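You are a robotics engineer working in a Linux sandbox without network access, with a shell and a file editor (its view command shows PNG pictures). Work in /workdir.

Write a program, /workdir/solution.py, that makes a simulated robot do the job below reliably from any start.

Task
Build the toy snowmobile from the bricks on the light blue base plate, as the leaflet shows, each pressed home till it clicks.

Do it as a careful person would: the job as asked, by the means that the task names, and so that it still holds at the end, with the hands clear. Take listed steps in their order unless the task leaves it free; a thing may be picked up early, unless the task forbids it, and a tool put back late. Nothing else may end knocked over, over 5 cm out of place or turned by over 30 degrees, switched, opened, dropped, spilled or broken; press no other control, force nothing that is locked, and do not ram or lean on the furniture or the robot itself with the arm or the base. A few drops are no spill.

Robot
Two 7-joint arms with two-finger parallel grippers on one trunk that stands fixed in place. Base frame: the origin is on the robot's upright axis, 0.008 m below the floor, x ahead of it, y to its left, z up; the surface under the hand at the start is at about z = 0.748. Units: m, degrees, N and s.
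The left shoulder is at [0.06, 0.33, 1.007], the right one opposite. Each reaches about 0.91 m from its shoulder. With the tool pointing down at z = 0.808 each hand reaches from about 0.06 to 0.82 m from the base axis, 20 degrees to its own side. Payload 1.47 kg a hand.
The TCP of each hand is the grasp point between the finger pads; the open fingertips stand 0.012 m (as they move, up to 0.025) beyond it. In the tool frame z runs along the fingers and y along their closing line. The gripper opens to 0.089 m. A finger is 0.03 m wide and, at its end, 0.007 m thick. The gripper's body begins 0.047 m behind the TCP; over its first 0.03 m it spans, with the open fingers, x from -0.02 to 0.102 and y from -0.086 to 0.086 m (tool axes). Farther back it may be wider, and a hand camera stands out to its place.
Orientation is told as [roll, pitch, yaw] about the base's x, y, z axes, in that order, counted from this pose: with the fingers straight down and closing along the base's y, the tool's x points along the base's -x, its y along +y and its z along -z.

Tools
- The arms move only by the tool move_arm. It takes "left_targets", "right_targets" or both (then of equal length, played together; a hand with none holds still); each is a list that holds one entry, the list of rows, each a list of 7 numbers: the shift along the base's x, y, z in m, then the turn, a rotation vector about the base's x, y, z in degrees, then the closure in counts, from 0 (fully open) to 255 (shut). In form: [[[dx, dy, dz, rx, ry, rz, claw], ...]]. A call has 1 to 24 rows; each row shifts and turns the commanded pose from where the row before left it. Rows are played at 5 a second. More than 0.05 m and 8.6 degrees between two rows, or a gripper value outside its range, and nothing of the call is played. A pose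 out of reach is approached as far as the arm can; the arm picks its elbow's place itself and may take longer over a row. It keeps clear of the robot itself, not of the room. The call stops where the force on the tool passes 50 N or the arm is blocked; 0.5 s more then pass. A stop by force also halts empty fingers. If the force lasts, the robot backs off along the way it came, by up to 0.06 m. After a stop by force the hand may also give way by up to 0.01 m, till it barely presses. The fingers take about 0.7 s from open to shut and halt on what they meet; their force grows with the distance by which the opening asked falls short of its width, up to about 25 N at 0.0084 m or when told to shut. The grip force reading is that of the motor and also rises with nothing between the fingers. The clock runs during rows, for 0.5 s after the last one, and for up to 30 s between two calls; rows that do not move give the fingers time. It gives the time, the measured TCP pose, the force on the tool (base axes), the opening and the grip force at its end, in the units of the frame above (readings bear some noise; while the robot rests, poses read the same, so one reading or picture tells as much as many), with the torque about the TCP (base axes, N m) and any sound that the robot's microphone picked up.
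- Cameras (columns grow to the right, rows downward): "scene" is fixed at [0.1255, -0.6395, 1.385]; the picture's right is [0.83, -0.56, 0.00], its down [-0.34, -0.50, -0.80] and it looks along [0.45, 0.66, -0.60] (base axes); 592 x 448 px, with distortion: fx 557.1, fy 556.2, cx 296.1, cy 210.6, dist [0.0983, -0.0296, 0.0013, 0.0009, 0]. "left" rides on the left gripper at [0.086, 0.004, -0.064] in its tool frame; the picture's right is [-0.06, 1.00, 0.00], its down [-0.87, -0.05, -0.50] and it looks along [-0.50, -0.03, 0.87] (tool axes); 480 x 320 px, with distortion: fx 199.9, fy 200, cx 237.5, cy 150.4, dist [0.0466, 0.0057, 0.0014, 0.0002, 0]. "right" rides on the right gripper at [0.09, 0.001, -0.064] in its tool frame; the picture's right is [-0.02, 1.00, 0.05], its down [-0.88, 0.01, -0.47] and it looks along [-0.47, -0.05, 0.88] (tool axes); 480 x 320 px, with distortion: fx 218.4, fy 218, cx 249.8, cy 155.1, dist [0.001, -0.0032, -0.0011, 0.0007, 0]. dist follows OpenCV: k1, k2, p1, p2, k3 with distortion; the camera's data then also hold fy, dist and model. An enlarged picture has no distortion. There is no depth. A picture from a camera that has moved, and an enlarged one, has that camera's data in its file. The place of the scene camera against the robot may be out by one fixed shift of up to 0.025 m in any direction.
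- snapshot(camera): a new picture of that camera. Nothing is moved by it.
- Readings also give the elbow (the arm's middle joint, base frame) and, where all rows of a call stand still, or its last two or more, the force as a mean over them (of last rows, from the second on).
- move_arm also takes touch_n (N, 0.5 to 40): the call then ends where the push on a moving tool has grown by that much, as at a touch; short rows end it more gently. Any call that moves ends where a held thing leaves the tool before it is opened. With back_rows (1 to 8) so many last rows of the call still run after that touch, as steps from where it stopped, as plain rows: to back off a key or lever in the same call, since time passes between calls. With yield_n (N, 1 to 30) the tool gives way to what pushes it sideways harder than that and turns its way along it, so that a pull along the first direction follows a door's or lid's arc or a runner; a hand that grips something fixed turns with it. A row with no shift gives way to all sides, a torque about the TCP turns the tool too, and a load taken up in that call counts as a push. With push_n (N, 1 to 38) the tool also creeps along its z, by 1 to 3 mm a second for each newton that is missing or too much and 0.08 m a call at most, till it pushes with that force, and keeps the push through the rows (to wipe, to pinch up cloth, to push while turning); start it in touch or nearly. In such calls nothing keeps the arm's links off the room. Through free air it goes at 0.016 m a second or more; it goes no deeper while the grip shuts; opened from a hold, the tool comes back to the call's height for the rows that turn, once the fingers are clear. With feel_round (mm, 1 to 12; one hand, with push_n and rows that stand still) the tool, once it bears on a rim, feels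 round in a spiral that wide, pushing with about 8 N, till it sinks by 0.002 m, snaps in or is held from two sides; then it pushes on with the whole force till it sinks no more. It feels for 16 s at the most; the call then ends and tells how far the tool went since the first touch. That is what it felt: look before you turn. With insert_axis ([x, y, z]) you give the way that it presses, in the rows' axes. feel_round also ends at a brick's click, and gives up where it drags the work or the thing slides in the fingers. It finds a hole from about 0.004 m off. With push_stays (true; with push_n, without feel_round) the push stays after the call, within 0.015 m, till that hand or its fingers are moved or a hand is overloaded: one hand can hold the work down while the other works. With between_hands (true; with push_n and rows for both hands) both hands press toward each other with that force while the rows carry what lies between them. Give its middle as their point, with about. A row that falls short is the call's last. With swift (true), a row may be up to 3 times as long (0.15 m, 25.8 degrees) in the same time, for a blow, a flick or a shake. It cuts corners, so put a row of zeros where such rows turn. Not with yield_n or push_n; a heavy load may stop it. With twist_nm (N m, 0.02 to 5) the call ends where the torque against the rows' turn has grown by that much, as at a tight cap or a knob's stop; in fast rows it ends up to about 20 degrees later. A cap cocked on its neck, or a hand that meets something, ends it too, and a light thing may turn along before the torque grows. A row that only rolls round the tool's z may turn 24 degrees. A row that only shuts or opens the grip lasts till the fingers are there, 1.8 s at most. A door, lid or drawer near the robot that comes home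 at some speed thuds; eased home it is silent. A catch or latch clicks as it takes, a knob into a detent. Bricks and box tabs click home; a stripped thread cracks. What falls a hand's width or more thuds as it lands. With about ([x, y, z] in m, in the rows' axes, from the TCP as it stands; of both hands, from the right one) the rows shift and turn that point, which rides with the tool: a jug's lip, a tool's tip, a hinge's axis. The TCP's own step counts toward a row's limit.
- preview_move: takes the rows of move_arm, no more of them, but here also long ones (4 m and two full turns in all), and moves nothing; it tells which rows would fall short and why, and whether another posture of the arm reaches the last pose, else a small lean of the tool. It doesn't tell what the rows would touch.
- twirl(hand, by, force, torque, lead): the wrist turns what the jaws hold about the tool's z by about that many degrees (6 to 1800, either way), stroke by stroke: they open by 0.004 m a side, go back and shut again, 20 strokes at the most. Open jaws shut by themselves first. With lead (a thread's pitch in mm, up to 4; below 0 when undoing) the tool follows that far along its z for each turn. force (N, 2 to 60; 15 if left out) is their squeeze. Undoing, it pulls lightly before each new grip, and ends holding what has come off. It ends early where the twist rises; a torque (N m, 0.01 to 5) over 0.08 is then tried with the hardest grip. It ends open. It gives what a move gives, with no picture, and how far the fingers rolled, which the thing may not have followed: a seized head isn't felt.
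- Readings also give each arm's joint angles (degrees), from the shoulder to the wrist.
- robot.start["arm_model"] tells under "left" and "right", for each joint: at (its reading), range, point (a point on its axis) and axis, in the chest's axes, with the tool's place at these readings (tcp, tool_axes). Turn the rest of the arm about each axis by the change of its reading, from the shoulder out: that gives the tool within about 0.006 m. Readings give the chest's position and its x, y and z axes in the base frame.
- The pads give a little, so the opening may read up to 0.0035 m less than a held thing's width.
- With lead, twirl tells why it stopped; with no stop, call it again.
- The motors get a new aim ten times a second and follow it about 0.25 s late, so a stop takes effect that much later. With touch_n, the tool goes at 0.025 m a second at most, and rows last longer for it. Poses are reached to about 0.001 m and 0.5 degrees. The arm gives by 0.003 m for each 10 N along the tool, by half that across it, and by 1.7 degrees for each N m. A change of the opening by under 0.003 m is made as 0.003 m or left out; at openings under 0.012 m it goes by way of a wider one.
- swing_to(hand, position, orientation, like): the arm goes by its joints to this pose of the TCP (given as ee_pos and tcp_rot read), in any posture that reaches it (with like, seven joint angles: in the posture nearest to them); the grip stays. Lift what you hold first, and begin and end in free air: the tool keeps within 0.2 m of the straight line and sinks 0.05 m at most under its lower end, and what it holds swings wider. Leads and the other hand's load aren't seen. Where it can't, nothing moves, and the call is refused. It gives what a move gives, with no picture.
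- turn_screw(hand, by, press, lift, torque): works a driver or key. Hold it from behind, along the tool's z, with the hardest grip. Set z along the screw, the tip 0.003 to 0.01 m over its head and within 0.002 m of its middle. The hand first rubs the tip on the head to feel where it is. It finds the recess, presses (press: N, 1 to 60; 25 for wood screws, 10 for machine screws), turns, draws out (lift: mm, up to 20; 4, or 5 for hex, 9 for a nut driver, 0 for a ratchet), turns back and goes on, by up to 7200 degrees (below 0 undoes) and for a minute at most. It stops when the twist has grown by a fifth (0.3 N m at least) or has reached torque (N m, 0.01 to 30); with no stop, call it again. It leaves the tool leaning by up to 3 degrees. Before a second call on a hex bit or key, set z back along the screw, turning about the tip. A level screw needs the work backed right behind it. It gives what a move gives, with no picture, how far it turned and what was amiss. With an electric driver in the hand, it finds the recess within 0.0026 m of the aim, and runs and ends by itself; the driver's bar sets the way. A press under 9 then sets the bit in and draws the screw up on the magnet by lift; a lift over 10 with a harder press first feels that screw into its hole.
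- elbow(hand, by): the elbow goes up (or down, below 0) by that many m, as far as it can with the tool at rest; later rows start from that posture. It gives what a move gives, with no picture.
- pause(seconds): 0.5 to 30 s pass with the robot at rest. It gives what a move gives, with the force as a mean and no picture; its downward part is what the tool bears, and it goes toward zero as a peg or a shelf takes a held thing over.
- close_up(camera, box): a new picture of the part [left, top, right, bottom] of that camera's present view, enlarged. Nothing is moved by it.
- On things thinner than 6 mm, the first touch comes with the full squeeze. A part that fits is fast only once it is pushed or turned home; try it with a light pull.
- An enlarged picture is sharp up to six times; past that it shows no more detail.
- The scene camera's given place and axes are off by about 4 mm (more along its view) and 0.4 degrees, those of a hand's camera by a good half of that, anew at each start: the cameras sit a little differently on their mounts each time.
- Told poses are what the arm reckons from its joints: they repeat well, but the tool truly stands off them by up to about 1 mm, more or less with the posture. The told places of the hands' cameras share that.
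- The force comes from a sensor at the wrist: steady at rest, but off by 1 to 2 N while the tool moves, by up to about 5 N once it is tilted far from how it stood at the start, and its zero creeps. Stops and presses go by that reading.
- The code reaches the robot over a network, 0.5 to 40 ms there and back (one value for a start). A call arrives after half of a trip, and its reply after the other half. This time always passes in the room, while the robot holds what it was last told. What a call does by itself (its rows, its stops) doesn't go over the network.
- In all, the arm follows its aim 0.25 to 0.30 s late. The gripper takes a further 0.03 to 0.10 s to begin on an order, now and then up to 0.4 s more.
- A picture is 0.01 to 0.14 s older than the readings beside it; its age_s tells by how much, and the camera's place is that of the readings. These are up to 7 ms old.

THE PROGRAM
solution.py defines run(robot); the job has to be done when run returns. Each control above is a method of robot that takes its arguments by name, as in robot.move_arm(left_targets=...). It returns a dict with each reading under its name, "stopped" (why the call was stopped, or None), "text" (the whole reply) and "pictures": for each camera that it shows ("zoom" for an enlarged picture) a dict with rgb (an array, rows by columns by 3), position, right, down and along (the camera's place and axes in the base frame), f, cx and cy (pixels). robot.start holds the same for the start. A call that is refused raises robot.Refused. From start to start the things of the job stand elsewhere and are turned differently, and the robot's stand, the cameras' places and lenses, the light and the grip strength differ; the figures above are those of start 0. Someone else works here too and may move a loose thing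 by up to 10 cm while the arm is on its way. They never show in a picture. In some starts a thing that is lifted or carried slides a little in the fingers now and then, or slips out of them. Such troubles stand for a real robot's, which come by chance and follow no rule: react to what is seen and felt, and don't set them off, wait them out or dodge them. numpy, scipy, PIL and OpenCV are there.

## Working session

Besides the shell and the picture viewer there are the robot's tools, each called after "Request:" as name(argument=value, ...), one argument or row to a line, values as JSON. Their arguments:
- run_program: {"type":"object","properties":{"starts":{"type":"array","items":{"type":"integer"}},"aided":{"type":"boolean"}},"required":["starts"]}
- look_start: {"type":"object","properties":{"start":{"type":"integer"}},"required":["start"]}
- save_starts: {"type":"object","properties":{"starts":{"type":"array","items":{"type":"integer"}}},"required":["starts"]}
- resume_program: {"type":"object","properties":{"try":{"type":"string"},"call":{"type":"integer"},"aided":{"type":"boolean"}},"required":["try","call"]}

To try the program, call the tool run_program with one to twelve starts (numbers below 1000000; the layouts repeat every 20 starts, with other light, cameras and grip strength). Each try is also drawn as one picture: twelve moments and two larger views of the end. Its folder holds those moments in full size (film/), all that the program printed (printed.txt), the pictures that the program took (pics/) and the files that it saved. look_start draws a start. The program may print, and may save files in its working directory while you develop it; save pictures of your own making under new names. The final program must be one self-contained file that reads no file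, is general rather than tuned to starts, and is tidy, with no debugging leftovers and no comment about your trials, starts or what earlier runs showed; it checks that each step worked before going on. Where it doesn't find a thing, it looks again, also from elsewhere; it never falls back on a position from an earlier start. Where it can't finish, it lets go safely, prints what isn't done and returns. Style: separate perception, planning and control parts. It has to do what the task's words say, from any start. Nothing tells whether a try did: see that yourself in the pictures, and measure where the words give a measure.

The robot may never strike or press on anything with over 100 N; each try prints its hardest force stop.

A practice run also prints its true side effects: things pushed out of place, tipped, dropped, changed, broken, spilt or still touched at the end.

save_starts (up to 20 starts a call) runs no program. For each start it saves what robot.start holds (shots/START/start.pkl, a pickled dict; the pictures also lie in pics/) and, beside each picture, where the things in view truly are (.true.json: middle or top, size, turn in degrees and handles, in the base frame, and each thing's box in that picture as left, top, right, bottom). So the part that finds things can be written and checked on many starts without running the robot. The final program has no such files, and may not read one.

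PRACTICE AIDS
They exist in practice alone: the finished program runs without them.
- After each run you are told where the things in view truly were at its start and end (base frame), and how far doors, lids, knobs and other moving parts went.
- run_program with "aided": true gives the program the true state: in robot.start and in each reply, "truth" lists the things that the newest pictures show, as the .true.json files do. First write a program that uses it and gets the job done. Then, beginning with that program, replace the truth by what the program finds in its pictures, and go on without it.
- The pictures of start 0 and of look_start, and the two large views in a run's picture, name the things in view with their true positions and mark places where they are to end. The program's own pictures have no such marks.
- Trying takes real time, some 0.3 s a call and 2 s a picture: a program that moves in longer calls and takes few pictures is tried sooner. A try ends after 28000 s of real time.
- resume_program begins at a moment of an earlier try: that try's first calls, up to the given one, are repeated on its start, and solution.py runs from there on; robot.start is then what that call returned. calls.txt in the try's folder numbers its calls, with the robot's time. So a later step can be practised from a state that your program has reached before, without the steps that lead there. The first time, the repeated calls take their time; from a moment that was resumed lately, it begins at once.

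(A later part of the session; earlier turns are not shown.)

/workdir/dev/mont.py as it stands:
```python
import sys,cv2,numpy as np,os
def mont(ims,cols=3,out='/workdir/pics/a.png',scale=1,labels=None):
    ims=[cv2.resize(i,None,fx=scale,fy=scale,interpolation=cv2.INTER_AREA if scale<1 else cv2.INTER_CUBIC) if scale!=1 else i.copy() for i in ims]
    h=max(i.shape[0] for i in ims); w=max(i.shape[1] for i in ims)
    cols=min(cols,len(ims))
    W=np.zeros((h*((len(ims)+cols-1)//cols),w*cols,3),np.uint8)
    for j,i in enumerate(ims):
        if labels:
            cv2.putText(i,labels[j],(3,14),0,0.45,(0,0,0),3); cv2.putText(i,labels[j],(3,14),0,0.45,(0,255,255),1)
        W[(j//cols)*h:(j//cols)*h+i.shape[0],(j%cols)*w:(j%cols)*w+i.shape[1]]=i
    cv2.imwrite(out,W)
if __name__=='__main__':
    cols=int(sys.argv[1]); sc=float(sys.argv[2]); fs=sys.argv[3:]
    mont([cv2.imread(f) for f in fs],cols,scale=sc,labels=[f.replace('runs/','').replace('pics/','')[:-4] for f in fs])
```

```bash
cd /workdir && cat src/m_control.py src/n_look.py
```

```text
# ---------------------------------------------------------------------------------------------------------------
# Control: one arm with its gripper and its camera
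# ---------------------------------------------------------------------------------------------------------------

def camera_pose(shot):
    left, _, right = np.linalg.svd(np.c_[shot["right"], shot["down"], shot["along"]])
    return pose_from(left @ right, shot["position"])


class Ear:
    """Counts the bricks that were heard to click home and not to pop off again; booked is the part accounted for."""

    def __init__(self):
        self.home = self.booked = 0

    @property
    def clicked(self):
        return self.home > self.booked

    def note(self, reading):
        heard = str(reading.get("heard"))
        self.home += heard.count("click") - heard.count("pop")
        self.booked = min(self.booked, self.home)

    def book(self):
        self.booked = self.home


class Arm:
    """Keeps the commanded pose (aim), its yaw counted past full turns, and the newest readings of one arm."""
    JOINT_STIFFNESS = np.array([1140, 1140, 760, 760, 760, 610, 610])
    WRIST_GIVE = 0.33 * MM
    OUT_OF_REACH, EMPTIED = "out of reach", "left the tool"

    def __init__(self, robot, side, ear):
        self.robot, self.side, self.ear, self.reading = robot, side, ear, robot.start
        self.aim, self.claw, self.halt, self.calibrated = self.pose, 0, None, False
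        shot = robot.start["pictures"][side]
        self.mount, self.correction = inverse(self.pose) @ camera_pose(shot), np.eye(4)
        self.limb = Limb(1 if side == "left" else -1,
                         np.add(robot.start["chest position"], robot.start["arm_model"][side]["point"][0]),
                         View(shot["rgb"], self.mount, shot["f"], np.array([shot["cx"], shot["cy"]])))
        self.yaw = self.wound_yaw()

    @property
    def pose(self):
        turn = Rotation.from_euler("xyz", self.reading[f"{self.side}_tcp_rot"], degrees=True)
        return pose_from(turn.as_matrix(), self.reading[f"{self.side}_ee_pos"])

    @property
    def joints(self):
        return self.reading[f"{self.side}_joint angles"]

    @property
    def opening(self):
        return self.reading[f"{self.side}_grip_width"]

    @property
    def twisted(self):
        """Tells whether the elbow has swung far from upright, which takes the shoulder toward its stops."""
        return abs(self.joints[2]) > 30

    @property
    def cramped(self):
        """Tells whether a joint is near a stop; for the last one, the elbow can make up."""
        low, high = np.array(self.robot.start["arm_model"][self.side]["range"][:-1]).T
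        return np.minimum(self.joints[:-1] - low, high - self.joints[:-1]).min() < 5

    def wound_yaw(self):
        about = self.limb.easy_yaw(self.aim) + self.limb.sense * self.joints[-1]
        return about + wrap(yaw_of(self.aim) - about)

    def straighten(self):
        """Swings the elbow upright round the hand, which has to point down and stand in free air."""
        limb, easy = self.limb, self.limb.easy_yaw(self.aim)
        like = [180 - limb.sense * easy, 0, 0, 120, 0, 60, limb.sense * (self.yaw - easy)]
        for _ in range(2):
            try:
                self.reading = self.robot.swing_to(hand=self.side, position=self.aim[:3, 3].tolist(),
                                                   orientation=[0.0, 0.0, yaw_of(self.aim)], like=list(map(float, like)))
                self.aim, self.yaw = levelled(self.aim), self.wound_yaw()
                return
            except self.robot.Refused:
                self.reading = self.robot.elbow(hand=self.side, by=0.2)

    def play(self, poses, **options):
        """Plays poses as rows, in the tenths of a millimetre that the robot keeps; tells whether all of them ran."""
        rows, aims = [], [self.aim]
        for pose in poses:
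            shift = np.round(pose[:3, 3] - aims[-1][:3, 3], 4)
            turn = np.round(np.degrees(twist_of(pose @ inverse(aims[-1]))[3:]), 1)
            rows.append([*map(float, shift), *map(float, turn), self.claw])
            aims.append(nudged(aims[-1], np.r_[shift, np.radians(turn)]))
        yaws = np.unwrap([self.yaw, *map(yaw_of, aims[1:])], period=360)
        self.reading = self.robot.move_arm(**{f"{self.side}_targets": [rows]}, **options)
        self.ear.note(self.reading)
        here, reached = self.pose, len(poses)
        unloaded = np.linalg.norm(self.reading[f"{self.side}_contact_force"]) < 2.5
        short = self.OUT_OF_REACH in self.reading["text"] or (unloaded and apart(here, aims[-1])[0] > 4.5 * MM)
        stopped = self.halt = self.reading["stopped"] or (self.OUT_OF_REACH if short else None)
        if stopped:
            reached = np.argmin([np.dot(apart(aim, here), (1, MM)) for aim in aims])
        self.aim = aims[reached]
        if stopped and "row's line" in stopped:
            line = unit(aims[-1][:3, 3] - aims[0][:3, 3])
            self.aim = shifted(self.aim, line * (line @ (here - self.aim)[:3, 3]))
        elif stopped:
            self.aim = here
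        self.yaw = yaws[reached] + wrap(yaw_of(self.aim) - yaws[reached])
        return not stopped

    def go(self, *goals, opening=None, stride=0.035, rest=2, **options):
        """Moves along straight lines through the goals and comes to rest; tells whether nothing stopped it."""
        if opening is not None:
            self.claw = int(np.clip(round(255 * (1 - opening / WIDEST)), 0, 255))
        poses = self.limb.way(self.aim, self.yaw, goals, stride)
        poses += poses[-1:] * rest
        return all(self.play(poses[first:first + 24], **options) for first in range(0, len(poses), 24))

    def feel(self, goal, force=2.5, stride=MM):
        """Moves slowly along a straight line; tells whether it ended at a touch."""
        for _ in range(2):
            if self.go(goal, stride=stride, rest=0, touch_n=force):
                return False
            if self.halt != self.OUT_OF_REACH and self.EMPTIED not in self.halt:
                return True
        raise Trouble(f"the {self.side} hand was stopped: {self.halt}")

    def grip(self, opening):
        for _ in range(3):
            if self.go(self.aim, opening=opening, rest=0):
                return

    def rise(self, height):
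        goal = shifted(self.aim, height * UP)
        return any(self.go(goal, stride=0.015) for _ in range(3))

    def give(self):
        """The shift and turn by which the hand yields to one newton from below, in its present posture."""
        model, link, joints = self.robot.start["arm_model"][self.side], np.eye(4), []
        for axis, point, start, now in zip(model["axis"], model["point"], model["at"], self.joints):
            joints.append((link[:3, :3] @ axis, carry(link, point)))
            turn = pose_from_twist(np.r_[point, np.radians(now - start) * np.array(axis)])
            link = link @ turn @ pose_at(*-np.array(point))
        tool = carry(link, model["tcp"])
        jacobian = np.array([np.r_[np.cross(axis, tool - point), axis] for axis, point in joints]).T
        return jacobian @ (jacobian[2] / self.JOINT_STIFFNESS) + np.r_[UP * self.WRIST_GIVE, 0, 0, 0]

    def press(self, forces):
        """From a touch, pushes down with growing force till one step past a click, and eases off.

        The aim is set against the way the arm yields, so that the push does not drag the work sideways.
        """
        touch, give = self.pose, self.give()
        for force in forces:
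            last = self.ear.clicked
            if not self.go(nudged(touch, -force * give), stride=2 * MM, rest=0) or last:
                break
        self.go(pose_from(touch[:3, :3], self.pose[:3, 3]), stride=5 * MM, rest=0)

    def press_at(self, point, forces):
        """From above a point, presses on it with the shut fingertips."""
        hand = hand_on(pose_at(*point, yaw_of(self.aim)), 0, 0)
        self.grip(0)
        self.go(shifted(hand, (STUD_HEIGHT + 3 * MM) * UP), stride=10 * MM, rest=0)
        if self.feel(shifted(hand, -3 * MM * UP)):
            self.press(forces)
        self.rise(20 * MM)
        self.grip(50 * MM)

    def picture(self, box=None):
        """An undistorted picture of a box of the camera's view, or of all of it."""
        box = (0, 0, *self.limb.lens.rgb.shape[1::-1]) if box is None else box
        shot = self.robot.close_up(camera=self.side, box=[int(round(value)) for value in box])["pictures"]["zoom"]
        hand = camera_pose(shot) @ inverse(self.mount)
        return View(np.ascontiguousarray(shot["rgb"]), hand @ self.correction @ self.mount, shot["f"],
                    np.array([shot["cx"], shot["cy"]]), [solid.placed(hand) for solid in finger_solids(self.opening)])

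    def hand_in(self, view):
        """The hand's pose when it took this picture."""
        return view.camera @ inverse(self.correction @ self.mount)

    def look_at(self, points, margin=8 * MM):
        """A picture that is enlarged to show these points and a margin round them."""
        lens, local = self.limb.lens, carry(inverse(self.pose @ self.correction), points)
        size = np.array(lens.rgb.shape[1::-1], float)
        pixels = lens.project(local).clip(0, size)
        extent = np.ptp(pixels, axis=0) + 2 * margin * lens.pixels_per_metre(local.mean(axis=0))
        half = size / 2 * np.clip((extent / size).max(), 1 / 6, 1)
        middle = np.clip((pixels.min(axis=0) + pixels.max(axis=0)) / 2, half, size - half)
        return self.picture([*(middle - half), *(middle + half)])


# ---------------------------------------------------------------------------------------------------------------
# Control: moving the two arms about, and looking
# ---------------------------------------------------------------------------------------------------------------

class Crew:
    """Both arms; one works while the other waits at its own side."""
    PARK, FREE_AIR = (0.3, 0.45, 1.02), (0.5, 0.3, 0.98)

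    def __init__(self, robot, world):
        self.world, self.ear = world, Ear()
        self.arms = [Arm(robot, side, self.ear) for side in ("left", "right")]

    def arm_of(self, limb):
        return next(arm for arm in self.arms if arm.limb is limb)

    @staticmethod
    def at_side(arm, place):
        """A pose of the hand at this place on its own side, with the wrist well off its stops."""
        goal = pose_at(place[0], place[1] * arm.limb.sense, place[2])
        return goal @ pose_at(yaw=arm.limb.easy_yaw(goal) + np.clip(arm.yaw - arm.limb.easy_yaw(arm.aim), -140, 140))

    def park(self, arm):
        goal = self.at_side(arm, self.PARK)
        if apart(arm.aim, goal)[0] > 0.01:
            self.move(arm, goal)

    def travel(self, arm, goal, opening=None, load=None):
        """Brings a hand to a pose in free air, after the other one has made room."""
        for other in self.arms:
            if other is not arm:
                self.park(other)
        self.move(arm, goal, opening, load)

    def move(self, arm, goal, opening=None, load=None):
        """Brings a hand to a pose in a good posture; load are points of what it holds, in its own frame."""
        for straighten in (arm.twisted and load is None, True):
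            if straighten and self.follow_route(arm, self.at_side(arm, self.FREE_AIR), opening, load):
                arm.straighten()
            if self.follow_route(arm, goal, opening, load) and (straighten or not arm.cramped):
                return
        raise Trouble(f"the {arm.side} hand fell short of its goal")

    def follow_route(self, arm, goal, opening, load):
        """Moves a hand over everything to a pose; tells whether that is in reach."""
        points = np.vstack([arm.limb.points(width) for width in (arm.opening, opening) if width is not None]
                           + ([] if load is None else [load]))
        for _ in range(2):
            goals = [goal]
            if self.world.board is not None:
                obstacles = Obstacles(self.world.solids() + self.world.clutter, self.world.table + 8 * MM)
                routes = (arm.limb.route(arm.aim, arm.yaw, goal, points, obstacles, margin) for margin in (12 * MM, 0))
                goals = next(filter(None, routes), None)
            if goals is None:
                raise Trouble(f"there is no free way for the {arm.side} hand")
            if arm.go(*goals, opening=opening):
                return True
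            if arm.halt != arm.OUT_OF_REACH and not (arm.EMPTIED in arm.halt and load is None):
                raise Trouble(f"the {arm.side} hand was stopped on its way: {arm.halt}")
        return False


class Lookout:
    """Points the hands' cameras and keeps the world up to date."""
    ROUGH_TABLE = 0.745
    STATIONS = [(0.38, 0.24), (0.6, 0.18), (0.5, 0.38), (0.68, 0.3), (0.3, 0.16)]
    STATION_HEIGHT = 1.07
    CROSS = np.array([[1, 0, 0], [-1, 0, 0], [0, 1, 0], [0, -1, 0]])

    def __init__(self, crew, world):
        self.crew, self.world, self.rounds = crew, world, 0

    def stations(self):
        """Brings the hands to one high place after another, each round a little differently; gives their wide pictures."""
        self.rounds += 1
        for x, y in self.STATIONS + carry(pose_at(yaw=137.5 * self.rounds), [0.02 * (self.rounds > 2), 0, 0])[:2]:
            for arm in sorted(self.crew.arms, key=lambda arm: arm.limb.sense * arm.aim[1, 3]):
                goal = pose_at(x, arm.limb.sense * y, self.STATION_HEIGHT)
                yaw = arm.limb.sense * max(0, arm.limb.sense * arm.limb.easy_yaw(goal) - 160)
                self.crew.move(arm, goal @ pose_at(yaw=yaw), WIDEST)
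                yield arm, arm.picture()

    def circle(self, arm, corners, height, parts, load=None):
        """Brings a hand to views of some points, at these parts of the way round that it can go; gives way at each."""
        limb = arm.limb
        hands = sorted(limb.viewpoints(corners, height, Obstacles(self.world.solids())),
                       key=lambda hand: limb.sense * limb.winding(hand))
        for part in parts if hands else ():
            self.crew.travel(arm, hands[int(part * len(hands))], WIDEST if load is None else None, load)
            yield

    def get_bearings(self):
        """Finds the base plate and by it the table's height, then the leaflet and the table's rim."""
        world, views, heights = self.world, [], []
        for arm, view in self.stations():
            views.append(view)
            if self.find_plate(arm, Overview(view, world.table or self.ROUGH_TABLE), FREE):
                heights.append(world.plate[2, 3])
                world.table = world.plate[2, 3] = np.mean(heights)
            if len(views) >= 4 and world.plate is not None:
                overviews = [Overview(view, world.table) for view in views]
                board = find_board(overviews)
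                if board.support > 0.2:
                    world.board = board.pose
                    world.rim = cv2.convexHull(np.vstack([overview.rim for overview in overviews]).astype(np.float32))
                    return
        raise Impasse("the base plate or the leaflet is not to be seen")

    def find_plate(self, arm, overview, leeway=LEVEL):
        """Looks for the base plate all over a wide picture; gives the enlarged picture that shows it, or None."""
        view = overview.view
        for guess in overview.plate_guesses():
            heights = overview.height + MM * np.array([0, -5, 5, -10, 10, -15, 15, -20, 20, -25] if leeway is FREE else [0])
            turns = [flip + turn for flip in (0, 180)[:1 + bool(self.world.built)] for turn in (0, -1.5, 1.5, -3, 3)]
            guesses = [pose_at(*view.on_level(view.project(guess[:3, 3]), height), yaw_of(guess) + turn)
                       for height in heights for turn in turns]
            shown = self.measure_plate(arm, guesses, view.blockers, leeway)
            if shown:
                return shown
        return None

    def measure_plate(self, arm, guesses=None, blockers=(), leeway=LEVEL):
        """Finds the base plate with what is built on it, by default near its last pose; gives the picture, or None."""
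        world = self.world
        guesses = guesses or [levelled(world.plate) @ pose_at(yaw=turn) for turn in (0, -1.5, 1.5, -3, 3, -4.5, 4.5)]
        shape = model_shape(tuple(world.built))
        view = arm.look_at(carry(guesses[0], np.vstack([solid.corners for solid in shape.solids])))
        view.blockers += blockers
        fit = locate_plate(shape, view, guesses, leeway)
        if fit.support < 0.5 or fit.outline < 0.45 or fit.count < 250:
            return None
        flipped = world.plate is not None and not world.built and apart(fit.pose, world.plate)[1] > 90
        world.plate = fit.pose @ pose_at(yaw=180 * flipped)
        return view

    def follow_plate(self, arm, kind, hold):
        """With a brick in the hand, looks from higher up for the base plate round its last place."""
        corners = carry(self.world.plate, 1.3 * BASE.solid.corners)
        for _ in self.circle(arm, corners, 0.22, (0.5, 0.2, 0.8), carry(hold, kind.skin)):
            view = arm.picture()
            view.blockers.append(kind.hull.placed(arm.pose @ hold))
            if self.measure_plate(arm, blockers=view.blockers) or self.find_plate(arm, Overview(view, self.world.table)):
                return

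    def calibrate(self, arm):
        """Looks at the base plate from several sides, and so finds how the camera truly sits on the hand."""
        world, sights = self.world, []
        for height, parts in ((0.26, (0.06,)), (0.11, (0.06, 0.33, 0.6, 0.86))):
            for _ in self.circle(arm, carry(world.plate, BASE.solid.corners), height, parts):
                view = self.measure_plate(arm, leeway=FREE)
                if not view:
                    raise Trouble("the base plate is not where it was")
                sights.append((arm.hand_in(view), inverse(view.camera) @ world.plate))
        if len(sights) >= 4:
            correction, plate, misfit = fit_camera(sights, arm.mount, world.plate, world.table)
            if misfit > 3 * MM:
                raise Trouble("the base plate moved while it was measured")
            arm.correction, world.plate = correction, plate
            self.feel_height(arm)
        arm.calibrated = True

    def feel_height(self, arm):
        """Touches the base plate's studs, as pictures cannot tell how high the camera sits on the hand."""
        world = self.world
        touch = Planner(world, [arm.limb]).touch_on(world.model()[0], [arm.limb])
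        if touch is None:
            return
        self.crew.travel(arm, shifted(touch.hand, 22 * MM * UP), 0)
        before = world.plate
        touched = (self.measure_plate(arm) and apart(before, world.plate)[0] < 5 * MM
                   and arm.feel(shifted(touch.hand, -16 * MM * UP)))
        table = arm.pose[2, 3] - tip_depth(0) - STUD_HEIGHT - LAYER
        arm.rise(15 * MM)
        if not touched:
            raise Trouble("the base plate is not where it was")
        arm.correction = pose_at(z=table - world.plate[2, 3]) @ arm.correction
        world.plate[2, 3] = world.table = table

    def look_round(self, wanted, near, doubted=False):
        """Goes from station to station till the base plate and all bricks that are still needed are found afresh.

        A wanted brick that does not plainly lie on the table, or that is doubted, is searched for from near a point on.
        """
        world, plate_seen, sightings, searched = self.world, False, [], []
        world.loose, world.clutter = [], []

        def spots():
            return [spot for overview, covered in sightings for spot in overview.spots(world.solids(), covered)]

        for count, (arm, view) in enumerate(self.stations(), 1):
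            overview = Overview(view, world.table)
            shown = self.measure_plate(arm) or (not plate_seen and self.find_plate(arm, overview))
            plate_seen |= bool(shown)
            covered = covered_studs(model_shape(tuple(world.built)), shown, world.plate) if shown else np.zeros((0, 3))
            sightings.append((overview, covered))
            self.study(arm, overview, 50 if count <= 4 else 62)
            if plate_seen and count == 4 and doubted:
                self.look_closer(wanted, overview.wood_tint)
            if plate_seen and count in (4, 2 * len(self.STATIONS)):
                self.search(wanted, sorted(spots(), key=lambda spot: np.linalg.norm(spot[0] - near)), searched,
                            overview.wood_tint)
            if plate_seen and not world.missing() and (count >= 4 or not doubted):
                break
        world.clutter = [Solid.box(middle - [radius, radius, 8 * MM], middle + [radius, radius, 30 * MM])
                         for overview, _ in sightings for middle, radius in overview.spots(world.solids())]
        if not plate_seen:
            raise Impasse("the base plate is not to be seen")

    def study(self, arm, overview, steepest):
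        """Enlarges each spot of a wide picture that nothing known accounts for, and tries to recognise it."""
        world, passed = self.world, []
        while True:
            spots = [(middle, radius) for middle, radius in overview.spots(world.solids())
                     if unit(overview.view.eye - middle)[2] > np.cos(np.radians(steepest))
                     and all(np.linalg.norm(middle - other) > 6 * MM for other in passed)]
            if not spots or not world.missing():
                return
            middle, radius = spots[0]
            passed.append(middle)
            found = recognise(arm.look_at(middle + radius * self.CROSS), middle, radius, world.missing(), world.table,
                              overview.wood_tint)
            if found and world.allows(Brick(found[0], found[1].pose)):
                world.loose.append(Brick(found[0], found[1].pose))

    def look_closer(self, kind, wood_tint):
        """Examines the loose bricks of a kind, and forgets those that turn out not to be there."""
        for brick in [brick for brick in self.world.loose if brick.kind == kind]:
            self.world.loose.remove(brick)
            self.examine(kind, brick.middle, kind.size[0] / 2, wood_tint)

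    def search(self, kind, spots, searched, wood_tint):
        """Examines the first few spots that have not been searched yet, for as long as a brick of this kind is missing."""
        fresh = (spot for spot in spots if all(np.linalg.norm(spot[0] - other) > 25 * MM for other in searched))
        for middle, radius in islice(fresh, 6):
            if kind in self.world.missing():
                searched.append(middle)
                self.examine(kind, middle, radius, wood_tint)

    def examine(self, kind, middle, radius, wood_tint):
        """Looks at a spot from three sides for a brick of this kind, however it lies and whatever it lies on."""
        world, reach = self.world, min(radius, 35 * MM) + 20 * MM
        arm = max(self.crew.arms, key=lambda arm: arm.limb.sense * middle[1])
        field = middle + (reach + kind.size[0] / 4) * self.CROSS
        views = [arm.look_at(field) for _ in self.circle(arm, field, 0.24, (0.15, 0.5, 0.85))]
        if not views:
            return
        top = max([world.table] + [brick.hull.corners[:, 2].max() for brick in world.model() + world.loose
                                   if np.hypot(*(brick.skin - middle)[:, :2].T).min() < reach])
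        known = [(model_shape(tuple(world.built)), world.plate)] + [(shape_of(b.kind), b.pose) for b in world.loose]
        fits = find_stray(views, kind, middle, reach, np.arange(world.table + 14 * MM, top + 24 * MM, 22 * MM), known,
                          wood_tint, lambda pose: world.allows(Brick(kind, pose)))
        if fits:
            world.loose.append(Brick(kind, max(fits, key=lambda fit: fit.evidence).pose))

    def measure_brick(self, arm, brick):
        """Takes the pose of a loose brick anew from close by."""
        view = arm.look_at(brick.hull.corners, 12 * MM)
        view.blockers += [other.kind.solid.placed(other.pose).grown(-MM)
                          for other in self.world.model() + self.world.loose if other is not brick]
        guesses = [nudged(brick.pose, np.r_[0, 0, 0, np.radians(turn) * UP]) for turn in (-4, 0, 4)]
        fit = locate(shape_of(brick.kind), view, guesses, 10 * MM, LEVEL, tries=3)
        if fit.support < 0.5:
            fit = fit_shape(shape_of(brick.kind), [view], fit.pose, 2 * MM, LOOSE)
        if fit.support < 0.47 or fit.outline < 0.47:
            raise Trouble(f"the {brick.kind.name} is not where it was")
        if not self.world.on_model(brick) and lead_of(view, brick.kind, fit) < -10:
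            raise Trouble(f"another brick was taken for the {brick.kind.name}")
        brick.pose = fit.pose

    def measure_hold(self, arm, kind, hold):
        """The pose of a brick in the hand, where it may have slid or tipped since it had this hold, or None."""
        view = arm.look_at(carry(arm.pose @ hold, kind.hull.corners))
        guesses = [nudged(hold, np.array([0, 0, slide * MM, 0, np.radians(tip), 0]))
                   for slide in (3, 0, -3, -6, -10) for tip in (-20, -12, -5, 0, 5, 12, 20)]
        fit = locate(shape_of(kind, MM), view.within(arm.hand_in(view)), guesses, 8 * MM, PINCHED, tries=4)
        return inverse(arm.pose) @ arm.hand_in(view) @ fit.pose if fit.support > 0.4 else None

    def measure_on_seat(self, arm, place):
        """The pose, told from its seat, of a brick that has been left there, or None."""
        world, kind = self.world, place.kind
        raised = [world.plate @ shifted(place.pose, height * UP) for height in (0, STUD_HEIGHT)]
        if not self.measure_plate(arm, blockers=[kind.hull.placed(pose).grown(MM) for pose in raised]):
            return None
        seat = world.plate @ place.pose
        view = arm.look_at(carry(seat, kind.hull.corners))
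        view.blockers += [brick.kind.solid.placed(brick.pose).grown(-0.5 * MM) for brick in world.model()]
        guesses = [seat @ pose_at(z=height, yaw=turn) for height in (0, STUD_HEIGHT) for turn in (-3, 0, 3)]
        fits = [locate(shape_of(kind, MM), view, guesses, 6 * MM, NEARLY_LEVEL, tries=4)]
        if fits[0].support < 0.6:
            guesses = [seat @ pose_from_twist(np.r_[0, 0, STUD_HEIGHT, np.radians(turn)])
                       for turn in product((-7, 0, 7), (-6, -3, 0, 3, 6), range(-12, 13, 3))]
            fits.append(locate(shape_of(kind, MM), view, guesses, 10 * MM, LOOSE, tries=10))
        fit = max(fits, key=lambda fit: fit.support * (fit.pose[2, 3] > seat[2, 3] - 1.5 * MM))
        return inverse(seat) @ fit.pose if fit.support > 0.47 else None
```

```bash
cd /workdir && cat src/p_work.py; cat dev/trace.py dev/ed.py; ls dev keep
```

```text
# ---------------------------------------------------------------------------------------------------------------
# Control: taking, putting down and pressing home
# ---------------------------------------------------------------------------------------------------------------

FORCES_IN_GRIP = (10, 16, 21, 25, 29)
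FORCES_ON_TOP = (12, 20, 27, 34, 40, 45)


class Handling:
    """One move of a brick, from taking it to letting it go. hold is its pose in the hand while it is held."""
    OVER_STUDS, BESIDE, SUNK = STUD_HEIGHT + 1.8 * MM, 2.2 * MM, 0.37 * MM

    def __init__(self, crew, lookout, planner, move):
        self.crew, self.lookout, self.planner, self.move = crew, lookout, planner, move
        self.world, self.arm, self.kind = crew.world, crew.arm_of(move.limb), move.brick.kind
        self.hold, self.on_studs = None, False

    @property
    def gripping(self):
        return -4 * MM < self.arm.opening - self.move.grasp.width < 1.5 * MM

    @property
    def carried(self):
        return self.arm.pose @ self.hold

    def hand_for(self, pose, height=0.0):
        return shifted(pose, height * UP) @ inverse(self.hold)

    def height_over(self, seat):
        return self.carried[2, 3] - seat[2, 3]

    def check_grip(self):
        if not self.gripping:
            raise Trouble(f"the {self.kind.name} is not in the hand")

    def reach_for(self):
        brick, grasp = self.move.brick, self.move.grasp
        self.crew.travel(self.arm, drawn_off(brick.pose @ inverse(grasp.hold), HOVER), grasp.opening)
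        self.lookout.measure_brick(self.arm, brick)
        self.world.loose.remove(brick)

    def pinch(self, pose):
        """From above, goes down round the brick, which lies in this pose, and shuts the fingers on it."""
        arm, grasp = self.arm, self.move.grasp
        hand = pose @ inverse(grasp.hold)
        arm.go(drawn_off(hand, HOVER - 5 * MM), opening=grasp.opening, rest=0)
        if arm.feel(hand, 4, 4 * MM) and apart(arm.pose, hand)[0] > 2 * MM:
            raise Trouble(f"the fingers met something on their way down to the {self.kind.name}")
        if grasp.shallow and arm.pose[2, 3] > hand[2, 3] + 0.6 * MM:
            arm.go(shifted(hand, -0.6 * MM * UP), rest=0)
        arm.grip(0)
        self.check_grip()
        self.hold = grasp.hold

    def carry_over(self, pose, height):
        self.crew.travel(self.arm, self.hand_for(pose, height), load=carry(self.hold, self.kind.skin))
        self.check_grip()

    def look_at_hold(self):
        """Takes the hold anew from a picture; tells whether that shows the brick."""
        seen = self.lookout.measure_hold(self.arm, self.kind, self.hold)
        self.hold = self.hold if seen is None else seen
        return seen is not None

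    def release(self):
        """Opens the fingers a little and lifts them clear."""
        self.arm.grip(max(self.arm.opening, self.move.grasp.width + Planner.RELEASE))
        self.hold = None
        self.arm.rise(HOVER)

    def put_down(self, goal):
        self.carry_over(goal, 15 * MM)
        self.look_at_hold()
        if not self.arm.feel(self.hand_for(goal, 3 * MM), 4, 3 * MM):
            self.arm.feel(self.hand_for(goal, -6 * MM))
        self.check_grip()
        self.release()
        if tilt_of(goal) < 10:
            self.world.loose.append(Brick(self.kind, pose_at(*goal[:2, 3], self.world.table, yaw_of(goal))))

    def lay_aside(self):
        self.reach_for()
        self.pinch(self.move.brick.pose)
        self.put_down(self.move.goal)

    def bring_home(self, place):
        """Sets the brick on its studs and presses it home; if it will not go, takes it and sets it on again."""
        arm, world, brick = self.arm, self.world, self.move.brick
        turned = inverse(world.plate @ place.pose) @ self.move.goal
        self.reach_for()
        if self.kind.astray(inverse(self.move.goal) @ brick.pose) > 3 * MM or tilt_of(brick.pose) > 4:
            self.pinch(brick.pose)
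            self.carry_over(self.move.goal, HOVER)
        for _ in range(5):
            if self.hold is not None:
                self.set_on(place, turned)
                arm.press(FORCES_IN_GRIP)
                self.release()
            off = self.see_home(place)
            if place in world.built:
                return
            if self.kind.astray(off) > 7 * MM:
                raise Trouble(f"the {self.kind.name} has come off its studs")
            self.on_studs = True
            self.pinch(levelled(world.plate @ place.pose @ off @ turned))
            arm.rise(5 * MM)
        raise Trouble(f"the {self.kind.name} does not find its studs")

    def set_on(self, place, turned):
        """Looks at the brick and the model, and lowers the brick till the studs of its seat are in its holes."""
        arm, world = self.arm, self.world
        for last in (False, False, True):
            if not self.look_at_hold():
                raise Trouble(f"the {self.kind.name} does not sit in the hand as it did")
            if not self.lookout.measure_plate(arm, blockers=[self.kind.hull.placed(self.carried).grown(MM)]):
                if not self.on_studs:
                    self.lookout.follow_plate(arm, self.kind, self.hold)
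                raise Trouble("the base plate is not where it was")
            seat = world.plate @ place.pose @ turned
            if not arm.limb.fits(self.hand_for(seat, STUD_HEIGHT), self.move.grasp.width, self.planner.obstacles(), -MM):
                raise Trouble(f"the {self.kind.name} cannot be set on in this grip")
            beside = shifted(seat, self.BESIDE * world.plate[:3, :3] @ self.planner.free_side(place))
            arm.go(self.hand_for(beside, self.height_over(seat)), rest=0)
            self.check_grip()
            blocked = arm.feel(self.hand_for(beside, self.OVER_STUDS), 4, 3 * MM)
            if (not blocked or self.height_over(seat) < self.OVER_STUDS) and (self.find_studs(seat, beside, last) or last):
                self.on_studs = True
                return
            arm.rise(15 * MM)
        raise Trouble(f"the {self.kind.name} does not get down to its studs")

    def dab(self, seat):
        """Lowers the brick to a light touch; gives its pose as told from its seat."""
        self.arm.feel(shifted(self.arm.aim, -10 * MM * UP), 2, 0.7 * MM)
        self.check_grip()
        return inverse(seat) @ self.carried

    def find_studs(self, seat, beside, hasty):
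        """Dabs the brick on the studs here and there; tells whether it has sunk, as it does where they enter its holes.

        The first dab is beside the seat and shows how high the studs' tops are. What the pictures had wrong in that
        height they had wrong along the line of sight. Each dab shows how far the arm drifts on its way down.
        """
        arm, search = self.arm, StudSearch()
        off = self.dab(seat)
        drift = nudge_to(off, inverse(seat) @ beside) * [1, 1, 0, 1, 1, 1]
        sight = carry(arm.pose, arm.limb.lens.eye) - seat[:3, 3]
        seat = shifted(seat, 0.7 * np.clip(off[2, 3] - STUD_HEIGHT, -MM, MM) * sight * [1, 1, 0] / sight[2])
        heights = [off[2, 3]]
        for _ in range(1 if hasty else 8):
            aim = pose_at(*search.best)
            arm.go(shifted(arm.aim, 2.5 * MM * UP), self.hand_for(seat @ nudged(aim, -drift), self.OVER_STUDS), rest=0)
            off = self.dab(seat)
            if off[2, 3] < np.median(heights) - self.SUNK:
                return True
            heights.append(off[2, 3])
            search.missed(off[:2, 3])
            drift += 0.6 * nudge_to(off, aim) * [1, 1, 0, 1, 1, 1]
        return False

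    def see_home(self, place):
        """Presses on the brick from above while that can bring it home; gives its pose as told from its seat.

        It is pressed at first over the studs that bear it, then toward its higher end, then toward the other one.
        """
        ear, world = self.crew.ear, self.world
        for pressed, along in enumerate((0, PITCH, -PITCH, None)):
            off = self.lookout.measure_on_seat(self.arm, place)
            if off is None and not ear.clicked:
                raise Trouble(f"the {self.kind.name} is not on its seat")
            if off is None or (off[2, 3] < 2 * MM if ear.clicked else off[2, 3] < 0.7 * MM and along is None):
                world.built.append(place)
                ear.book()
                return off
            if self.kind.astray(off) > (MM if off[2, 3] > 2.6 * MM else 2 * MM) or (pressed and off[2, 3] > 2.6 * MM):
                return off
            if along is not None:
                point = self.planner.pressing_point(place, np.sign(off[2, 0]) * along)
                self.arm.press_at(carry(world.plate, point), FORCES_ON_TOP)
        raise Trouble(f"the {self.kind.name} does not go home")

    def break_off(self):
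        """Ends the move early: a brick that hangs in the hand is laid down, and the fingers are opened and lifted."""
        move = self.move
        if self.hold is not None and self.gripping and not self.on_studs:
            try:
                aside = move.final and self.planner.lay_down(move.limb, move.brick, move.grasp, move.goal[:3, :3])
                self.put_down(aside.goal if aside else move.brick.pose)
                return
            except Trouble:
                if self.gripping:
                    self.arm.go(shifted(self.arm.aim, -0.3 * UP), stride=5 * MM, rest=0, touch_n=4)
        self.release()


# ---------------------------------------------------------------------------------------------------------------
# The job
# ---------------------------------------------------------------------------------------------------------------

class Job:
    MOVES_PER_BRICK, IMPASSES_PER_BRICK = 16, 4

    def __init__(self, robot):
        self.world, self.setback = World(), (Trouble, robot.Refused)
        self.crew = Crew(robot, self.world)
        self.lookout = Lookout(self.crew, self.world)
        self.limbs = [arm.limb for arm in self.crew.arms]
        self.in_doubt, self.last_at = False, None

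    def build(self):
        for place in LEAFLET:
            self.fill(place)
        self.firm_up()

    def fill(self, place):
        """Looks and moves in turns till the brick for a place is on."""
        setbacks = impasses = 0
        for _ in range(self.MOVES_PER_BRICK):
            try:
                self.survey(place, setbacks)
                self.work_on(place, Planner(self.world, self.limbs, setbacks))
            except self.setback as trouble:
                print(f"Step {place.step}: {trouble}.")
                self.in_doubt, setbacks, impasses = True, setbacks + 1, impasses + isinstance(trouble, Impasse)
            if place in self.world.built:
                return
            if impasses == self.IMPASSES_PER_BRICK:
                break
        raise Trouble(f"the {place.kind.name} could not be put on")

    def survey(self, place, setbacks):
        """Looks at whatever is not known yet or is in doubt."""
        world, lookout = self.world, self.lookout
        if world.board is None:
            lookout.get_bearings()
            self.in_doubt, self.last_at = False, world.plate[:3, 3]
        looked, self.in_doubt = self.in_doubt, False
        if looked:
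            lookout.look_round(place.kind, self.last_at, doubted=setbacks % 2 == 0)
        for arm in sorted(self.crew.arms, key=lambda arm: -arm.limb.slack(world.plate)):
            if not arm.calibrated:
                lookout.calibrate(arm)
        if place.kind in world.missing() and not looked:
            lookout.look_round(place.kind, self.last_at)

    def work_on(self, place, planner):
        self.world.plate, shift = planner.building_site()
        move = planner.next_move(place, shift)
        if isinstance(move, Slide):
            self.slide(move)
            return
        handling = Handling(self.crew, self.lookout, planner, move)
        try:
            if move.final:
                handling.bring_home(place)
            else:
                handling.lay_aside()
        except self.setback:
            handling.break_off()
            raise
        finally:
            self.last_at = handling.arm.pose[:3, 3]

    def slide(self, move):
        """Draws a brick or the base plate over the table with the fingertips, and looks where it has got to."""
        arm, world = self.crew.arm_of(move.limb), self.world
        self.crew.travel(arm, shifted(move.hand, 10 * MM * UP), 0)
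        try:
            if arm.feel(shifted(move.hand, -6 * MM * UP)):
                bearing = shifted(arm.aim, -2 * MM * UP)
                arm.go(bearing, shifted(bearing, move.shift), stride=3 * MM)
        finally:
            arm.rise(HOVER)
        arm.grip(60 * MM)
        move.brick.pose = shifted(move.brick.pose, move.shift)
        if move.brick.kind != BASE:
            self.lookout.measure_brick(arm, move.brick)
            return
        world.plate = move.brick.pose
        for each in self.crew.arms:
            each.calibrated &= bool(world.built)
        if not self.lookout.measure_plate(arm):
            raise Trouble("the base plate did not follow the hand")

    def firm_up(self):
        """Presses on the bricks again, from the top down, for as long as a click is missing."""
        ear = self.crew.ear
        for number in range(len(LEAFLET), 0, -1):
            if ear.home >= len(LEAFLET):
                return
            touch = Planner(self.world, self.limbs).touch_on(self.world.model()[number], self.limbs)
            if touch:
                arm, before = self.crew.arm_of(touch.limb), self.world.plate
                self.crew.travel(arm, shifted(touch.hand, HOVER * UP), 0)
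                if self.lookout.measure_plate(arm):
                    arm.press_at(carry(self.world.plate @ inverse(before) @ touch.hand, -tip_depth(0) * UP), FORCES_ON_TOP)
                    ear.book()
        if ear.home < len(LEAFLET):
            print("All bricks look home, but not each of them was heard to click.")

    def finish(self):
        """Takes the hands clear and tells what is not done."""
        for arm in sorted(self.crew.arms, key=lambda arm: arm.aim[2, 3]):
            try:
                self.crew.park(arm)
            except self.setback as trouble:
                print(f"The {arm.side} hand stays where it is: {trouble}.")
        for place in self.world.open_places():
            print(f"Not done: the {place.kind.name} of step {place.step}.")


def run(robot):
    job = Job(robot)
    try:
        job.build()
    except job.setback as trouble:
        print(f"Stopping: {trouble}.")
    job.finish()

import time as _time
np.set_printoptions(suppress=True,linewidth=200,precision=4)
def fmt(p):
    return f"{np.round(p[:3,3]*1000,2)} {np.round(Rotation.from_matrix(p[:3,:3]).as_euler('xyz',degrees=True),2)}"
_play=Arm.play
def _tplay(self,poses,**o):
    ok=_play(self,poses,**o); r=self.reading; k=self.side
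    extra=[l[:260] for l in r['text'].split('\n') if not l.startswith(('t:','left_','right_','chest','left joints','right joints','stops so far')) and 'as much as was asked' not in l]
    d=self.pose[:3,3]-self.aim[:3,3]
    print(f"  [{self.robot._n-1}] {k[0]} {np.round(self.pose[:3,3]*1000,1)} {r[k+'_tcp_rot']} d{np.round(d*1000,1)} F{r[k+'_contact_force']} w{self.opening*1000:.1f} {o or ''} {'' if ok else 'STOP'} {extra or ''}".replace(', ',','))
    return ok
Arm.play=_tplay
def truth(r,name,k=0):
    t=[t for t in r['truth'] if t['name']==name][k]
    return pose_at(*t['centre'][:2],t['foot_top_z'][0],t['yaw'])
NAMES={BASE:'light blue base plate',SKI:'black one-by-four building plate',GREY_PLATE:'grey two-by-four building plate',TRACK:'black two-by-four brick',GREY_BRICK:'grey two-by-four brick',LONG_DECK:'red two-by-six building plate',SHORT_DECK:'red two-by-two building plate',SEAT:'black two-by-three brick',ENGINE:'red two-by-two brick',HOOD:'red two-by-three sloped brick',SCREEN:'white two-by-two sloped brick',RIDER:'green two-by-two brick',HELMET:'yellow two-by-two brick'}

import builtins as _b
_log=open('log.txt','w')
def print(*a): _b.print(*a,file=_log,flush=True)
import pickle as _pk
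_t0=_time.time()
def _wrapf(name,show):
    f=globals()[name]
    def g(*a,**k):
        t=_time.process_time(); r=f(*a,**k); show(r,_time.process_time()-t,*a,**k); return r
    globals()[name]=g
def _ff(f): return f"{fmt(f.pose)} s{f.support:.2f} o{f.outline:.2f} n{f.count}"
_n=[0]
def _dump(tag,view,**k):
    _n[0]+=1
    _pk.dump(dict(png=cv2.imencode('.png',view.rgb)[1],camera=view.camera,focal=view.focal,centre=view.centre,blockers=[(b.normals,b.offsets,b.corners) for b in view.blockers],**k),open(f'{tag}{_n[0]:03d}.pkl','wb')); return _n[0]
def _srec(r,t,view,middle,radius,kinds,levels,wood):
    n=_dump('rec',view,middle=middle,radius=radius,kinds=[k.name for k in kinds],levels=levels,wood=wood)
    print(f'rec#{n}',np.round(middle[:2]*1000),round(radius*1000),r and (r[0].name,_ff(r[1])),f'{t:.1f}s')
_wrapf('recognise',_srec)
_wrapf('locate',lambda r,t,shape,view,guesses,reach,leeway,**k: print('loc#%d'%_dump('loc',view,parts=[(p.name,q) for p,q in shape.parts],guesses=guesses,reach=reach,leeway=leeway,pose=r.pose,k=k),len(shape.solids),_ff(r),f'{t:.1f}s'))
_wrapf('find_board',lambda r,t,*a: print('board',_ff(r),f'{t:.1f}s'))
def _scam(r,t,sights,mount,*a):
    print('camera',fmt(r[0]),'plate',fmt(r[1]),round(r[2]*1000,2))
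    for h,s in sights: print('    ',fmt(h),'miss',fmt(inverse(r[1])@h@r[0]@mount@s))
_wrapf('fit_camera',_scam)
def _wrapm(cls,name,before=None,after=None):
    f=getattr(cls,name)
    def g(self,*a,**k):
        if before: before(self,*a,**k)
        r=f(self,*a,**k)
        if after: after(r,self,*a,**k)
        return r
    setattr(cls,name,g)
def _smove(m,s,p,sh):
    if isinstance(m,Slide): print(f'DRAW {m.brick.kind.name} {"RL"[m.limb.sense>0]} {np.round(m.shift[:2]*1000)} tilt {tilt_of(m.hand):.0f}'); return
    print(f'===== {m.brick.kind.name} {"RL"[m.limb.sense>0]} final={m.final} cost {m.grasp.cost:.1f} hold {fmt(m.grasp.hold)} from {fmt(m.brick.pose)} to {fmt(m.goal)} T{_time.time()-_t0:.0f}')
    if not m.final and tilt_of(m.brick.pose)>5: print(f'NOTE tilt {tilt_of(m.brick.pose):.0f}>{tilt_of(m.goal):.0f} lean {tilt_of(m.brick.pose@inverse(m.grasp.hold)):.0f}>{tilt_of(m.goal@inverse(m.grasp.hold)):.0f} w{m.grasp.width*1000:.0f}')
_wrapm(Planner,'next_move',after=_smove)
_wrapm(Lookout,'measure_on_seat',after=lambda r,*a: print('   off',fmt(r)) if r is not None else print('NOTE unseen'))
_wrapm(Handling,'dab',after=lambda r,s,seat: print('   dab',np.round(s.hold[:3,:3]@r[:3,3]*1000,2),np.round(np.degrees(twist_of(r)[3:]),2)))
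_wrapm(Handling,'find_studs',after=lambda r,*a: print('   found',r))
_wrapm(Arm,'press',after=lambda r,s,f,*a: print('PRESS','grip' if f is FORCES_IN_GRIP else 'top',s.ear.clicked))
_wrapm(Lookout,'feel_height',after=lambda r,s,a: print('table',s.world.table,fmt(a.correction)))
_wrapm(Lookout,'look_round',after=lambda r,s,*a,**k: print('missing',[k.name for k in s.world.missing()],'clutter',[np.round(np.r_[c.corners.mean(0)[:2],np.ptp(c.corners[:,0])]*1000).tolist() for c in s.world.clutter]))
_KN={k.name:k for k in [BASE]+[p.kind for p in LEAFLET]}
def _save(job,*a):
    w=job.world; r=job.crew.arms[0].robot
    if not hasattr(job,'_saved'): job._saved=1; _pk.dump(dict(r.start),open('start.pkl','wb'))
    n=r._n-1+getattr(r,'_off',0)
    _pk.dump(dict(w=(w.table,w.rim,w.plate,w.board,[LEAFLET.index(p) for p in w.built],[(b.kind.name,b.pose) for b in w.loose],[(c.normals,c.offsets,c.corners) for c in w.clutter]),
        arms=[dict(aim=a.aim,yaw=a.yaw,claw=a.claw,correction=a.correction,calibrated=a.calibrated,reading={k:v for k,v in a.reading.items() if k!='pictures'}) for a in job.crew.arms]),open(f'state{n}.pkl','wb'))
    print('state',n)
_wrapm(Job,'work_on',before=_save)
def resumed(robot,folder,n):
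    import glob
    folder=glob.glob(f'/workdir/runs/{folder}')[0]
    robot.start=_pk.load(open(folder+'/start.pkl','rb')); d=_pk.load(open(f'{folder}/state{n}.pkl','rb'))
    job=Job(robot); w=job.world
    w.table,w.rim,w.plate,w.board,b,l,c=d['w']; w.built=[LEAFLET[i] for i in b]; w.loose=[Brick(_KN[k],p) for k,p in l]; w.clutter=[Solid(*x) for x in c]
    for a,s in zip(job.crew.arms,d['arms']): a.calibrated=True; vars(a).update(s)
    job.last_at=w.plate[:3,3]; job.crew.ear.home=job.crew.ear.booked=len(w.built); robot._off=n
    return job
_wrapf('locate_plate',lambda r,t,shape,view,guesses,leeway: print('   plate',_ff(r),f'moved {apart(r.pose,guesses[0])[0]*1000:.1f}'))
_run=run
def run(robot):
    try: _run(robot)
    except Exception:
        import traceback; print('Stop CRASH',traceback.format_exc()[-900:]); raise SystemExit(1)
_wrapm(Arm,'straighten',before=lambda s: print('  swing',s.side[0],np.round(s.joints[:3])),after=lambda r,s: print('   swung',s.joints))

_W=[None]
_wrapm(Lookout,'examine',before=lambda s,*a: _W.__setitem__(0,s.world))
def _sstray(r,t,views,kind,middle,reach,heights,known,wood,possible):
    w=_W[0]; ns=[_dump('ex',v,kind=kind.name,middle=middle,reach=reach,heights=heights,wood=wood,w=(w.table,w.plate,w.board,[LEAFLET.index(p) for p in w.built],[(b.kind.name,b.pose) for b in w.loose])) for v in views]
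    f=max(r,key=lambda f:f.evidence,default=None)
    print(f'NOTE ex#{ns[0]}',f and f'h{(f.pose[2,3]-w.table)*1000:.0f} tilt{tilt_of(f.pose):.0f} s{f.support:.2f}',f'{t:.0f}s')
_wrapf('find_stray',_sstray)
_wrapf('lead_of',lambda r,t,v,k,f: print('NOTE' if r<20 else '  ',f'lead {r:.0f} {k.name}'))
G='src/a_geometry.py'; F='src/b_fit.py'; S='src/c_scene.py'; P='src/g_plan.py'; C='src/m_control.py'; N='src/n_look.py'; W='src/p_work.py'
def sub(f,a,b,n=1):
    s=open(f).read(); assert s.count(a)>=1,(f,a); open(f,'w').write(s.replace(a,b) if n==0 else s.replace(a,b,n))
def between(f,a,b,new):
    s=open(f).read(); i=s.index(a); j=s.index(b,i+1) if b else len(s); open(f,'w').write(s[:i]+new+s[j:])
dev:
brief.sh
ed.py
exp_common.py
give.py
lands.py
leafall.py
leafboxes.json
lib0.py
mk.sh
mont.py
offs.py
pr.sh
presses.py
rect_leaf.py
seg.sh
sum.py
supp.py
t1.py
t_plan.py
t_rec.py
t_scene.py
trace.py
v.py
worlds.py
x.py

keep:
src_020
src_027
src_031
```

```bash
cd /workdir && cat dev/v.py; cat dev/sum.py; ls runs | tail -20; du -sh runs; df -h /workdir | tail -1
```

```text
import glob,json,os,sys,time
sys.path.insert(0,'/workdir/dev')
from mont import mont
_src=''.join(open(f).read() for f in sorted(glob.glob('/workdir/src/[a-y]_*.py')))
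for a,b in json.loads(os.environ.get('SUB','[]')):
    assert a in _src,a
    _src=_src.replace(a,b)
open('/tmp/_all.py','w').write(_src)
exec(compile(_src,'/tmp/_all.py','exec'))
def load(f):
    c=json.load(open(f[:-4]+'.json')); rgb=cv2.imread(f)[...,::-1].copy()
    R=np.c_[c['right'],c['down'],c['along']]; u,_,vt=np.linalg.svd(R)
    if 'dist' in c:
        K=np.array([[c['f'],0,c['cx']],[0,c['fy'],c['cy']],[0,0,1]]); K2=K.copy(); K2[1,1]=c['f']
        rgb=cv2.undistort(rgb,K,np.array(c['dist']),None,K2)
    return View(rgb,pose_from(u@vt,c['position']),c['f'],np.array([c['cx'],c['cy']]))
def draw(view,items,s=2,r=1):
    im=cv2.resize(view.rgb[...,::-1],None,fx=s,fy=s,interpolation=cv2.INTER_CUBIC)
    for k,(shape,pose) in enumerate(items):
        e=shape.seen(view,pose)
        if not len(e): continue
        for p in (view.project(carry(pose,e.points))+0.5)*s-0.5:
            cv2.circle(im,(int(round(p[0])),int(round(p[1]))),r,[(0,255,0),(255,0,255),(0,255,255)][k%3],-1)
    return im
def fmt(p):
    return f"{np.round(p[:3,3]*1000,2)} {np.round(Rotation.from_matrix(p[:3,:3]).as_euler('xyz',degrees=True),2)}"
np.set_printoptions(suppress=True,linewidth=200,precision=4)
import pickle
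def loadrec(f):
    d=pickle.load(open(f,'rb'))
    v=View(cv2.imdecode(d['png'],1),d['camera'],d['focal'],d['centre'],[Solid(*b) for b in d['blockers']])
    return v,d
ALLK={k.name:k for k in [BASE]+[p.kind for p in LEAFLET]}
def loadloc(run,n):
    v,d=loadrec(glob.glob(f'/workdir/runs/{run}*/loc{n:03d}.pkl')[0]); return v,d,Shape([(ALLK[a],b) for a,b in d['parts']],1.5*MM if d['parts'][0][0]==BASE.name else MM)
import re,sys,glob
for d in sorted(glob.glob(f'/workdir/runs/{sys.argv[1]}*')):
    out=''; clicks=0; n=0
    for l in open(d+'/log.txt'):
        m=re.match(r'  \[(\d+)\]',l)
        if m:
            n=int(m[1]); h=re.search(r"heard: ([^']*)",l)
            if h:
                clicks+=h[1].count('click')
                if h[1].replace('click','').strip(', '): out+=f' [{n}:{h[1]}]'
            if 'passed its limit' in l: out+=f' [{n}:FORCE]'
        elif l.startswith('====='):
            w=l.split(); out+=f" | {w[1][:3]}{w[2]}{w[3][0]} {w[4]}{'' if 'final=True' in l else '~'}@{n}"
        elif l.startswith('PRESS'): out+=' '+l.split()[1][0]+('C' if 'True' in l else '')
        elif l.startswith(('Step','Stop','DRAW','Not ','NOTE')) and not l.startswith('Not done'): out+=f' <<{n} '+l.strip()[:110]+'>>'
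    print('##',d.split('/')[-1],'clicks',clicks,out)
026_start27
027_start23
027_start25
027_start27
027_start28
027_start29
027_start38
028_start25
029_start30
029_start31
030_start32
030_start33
030_start34
030_start35
030_start36
030_start37
030_start39
030_start40
031_start36
031_start37
3.3G	runs
/dev/vda        252G  4.7G   77G   6% /
```

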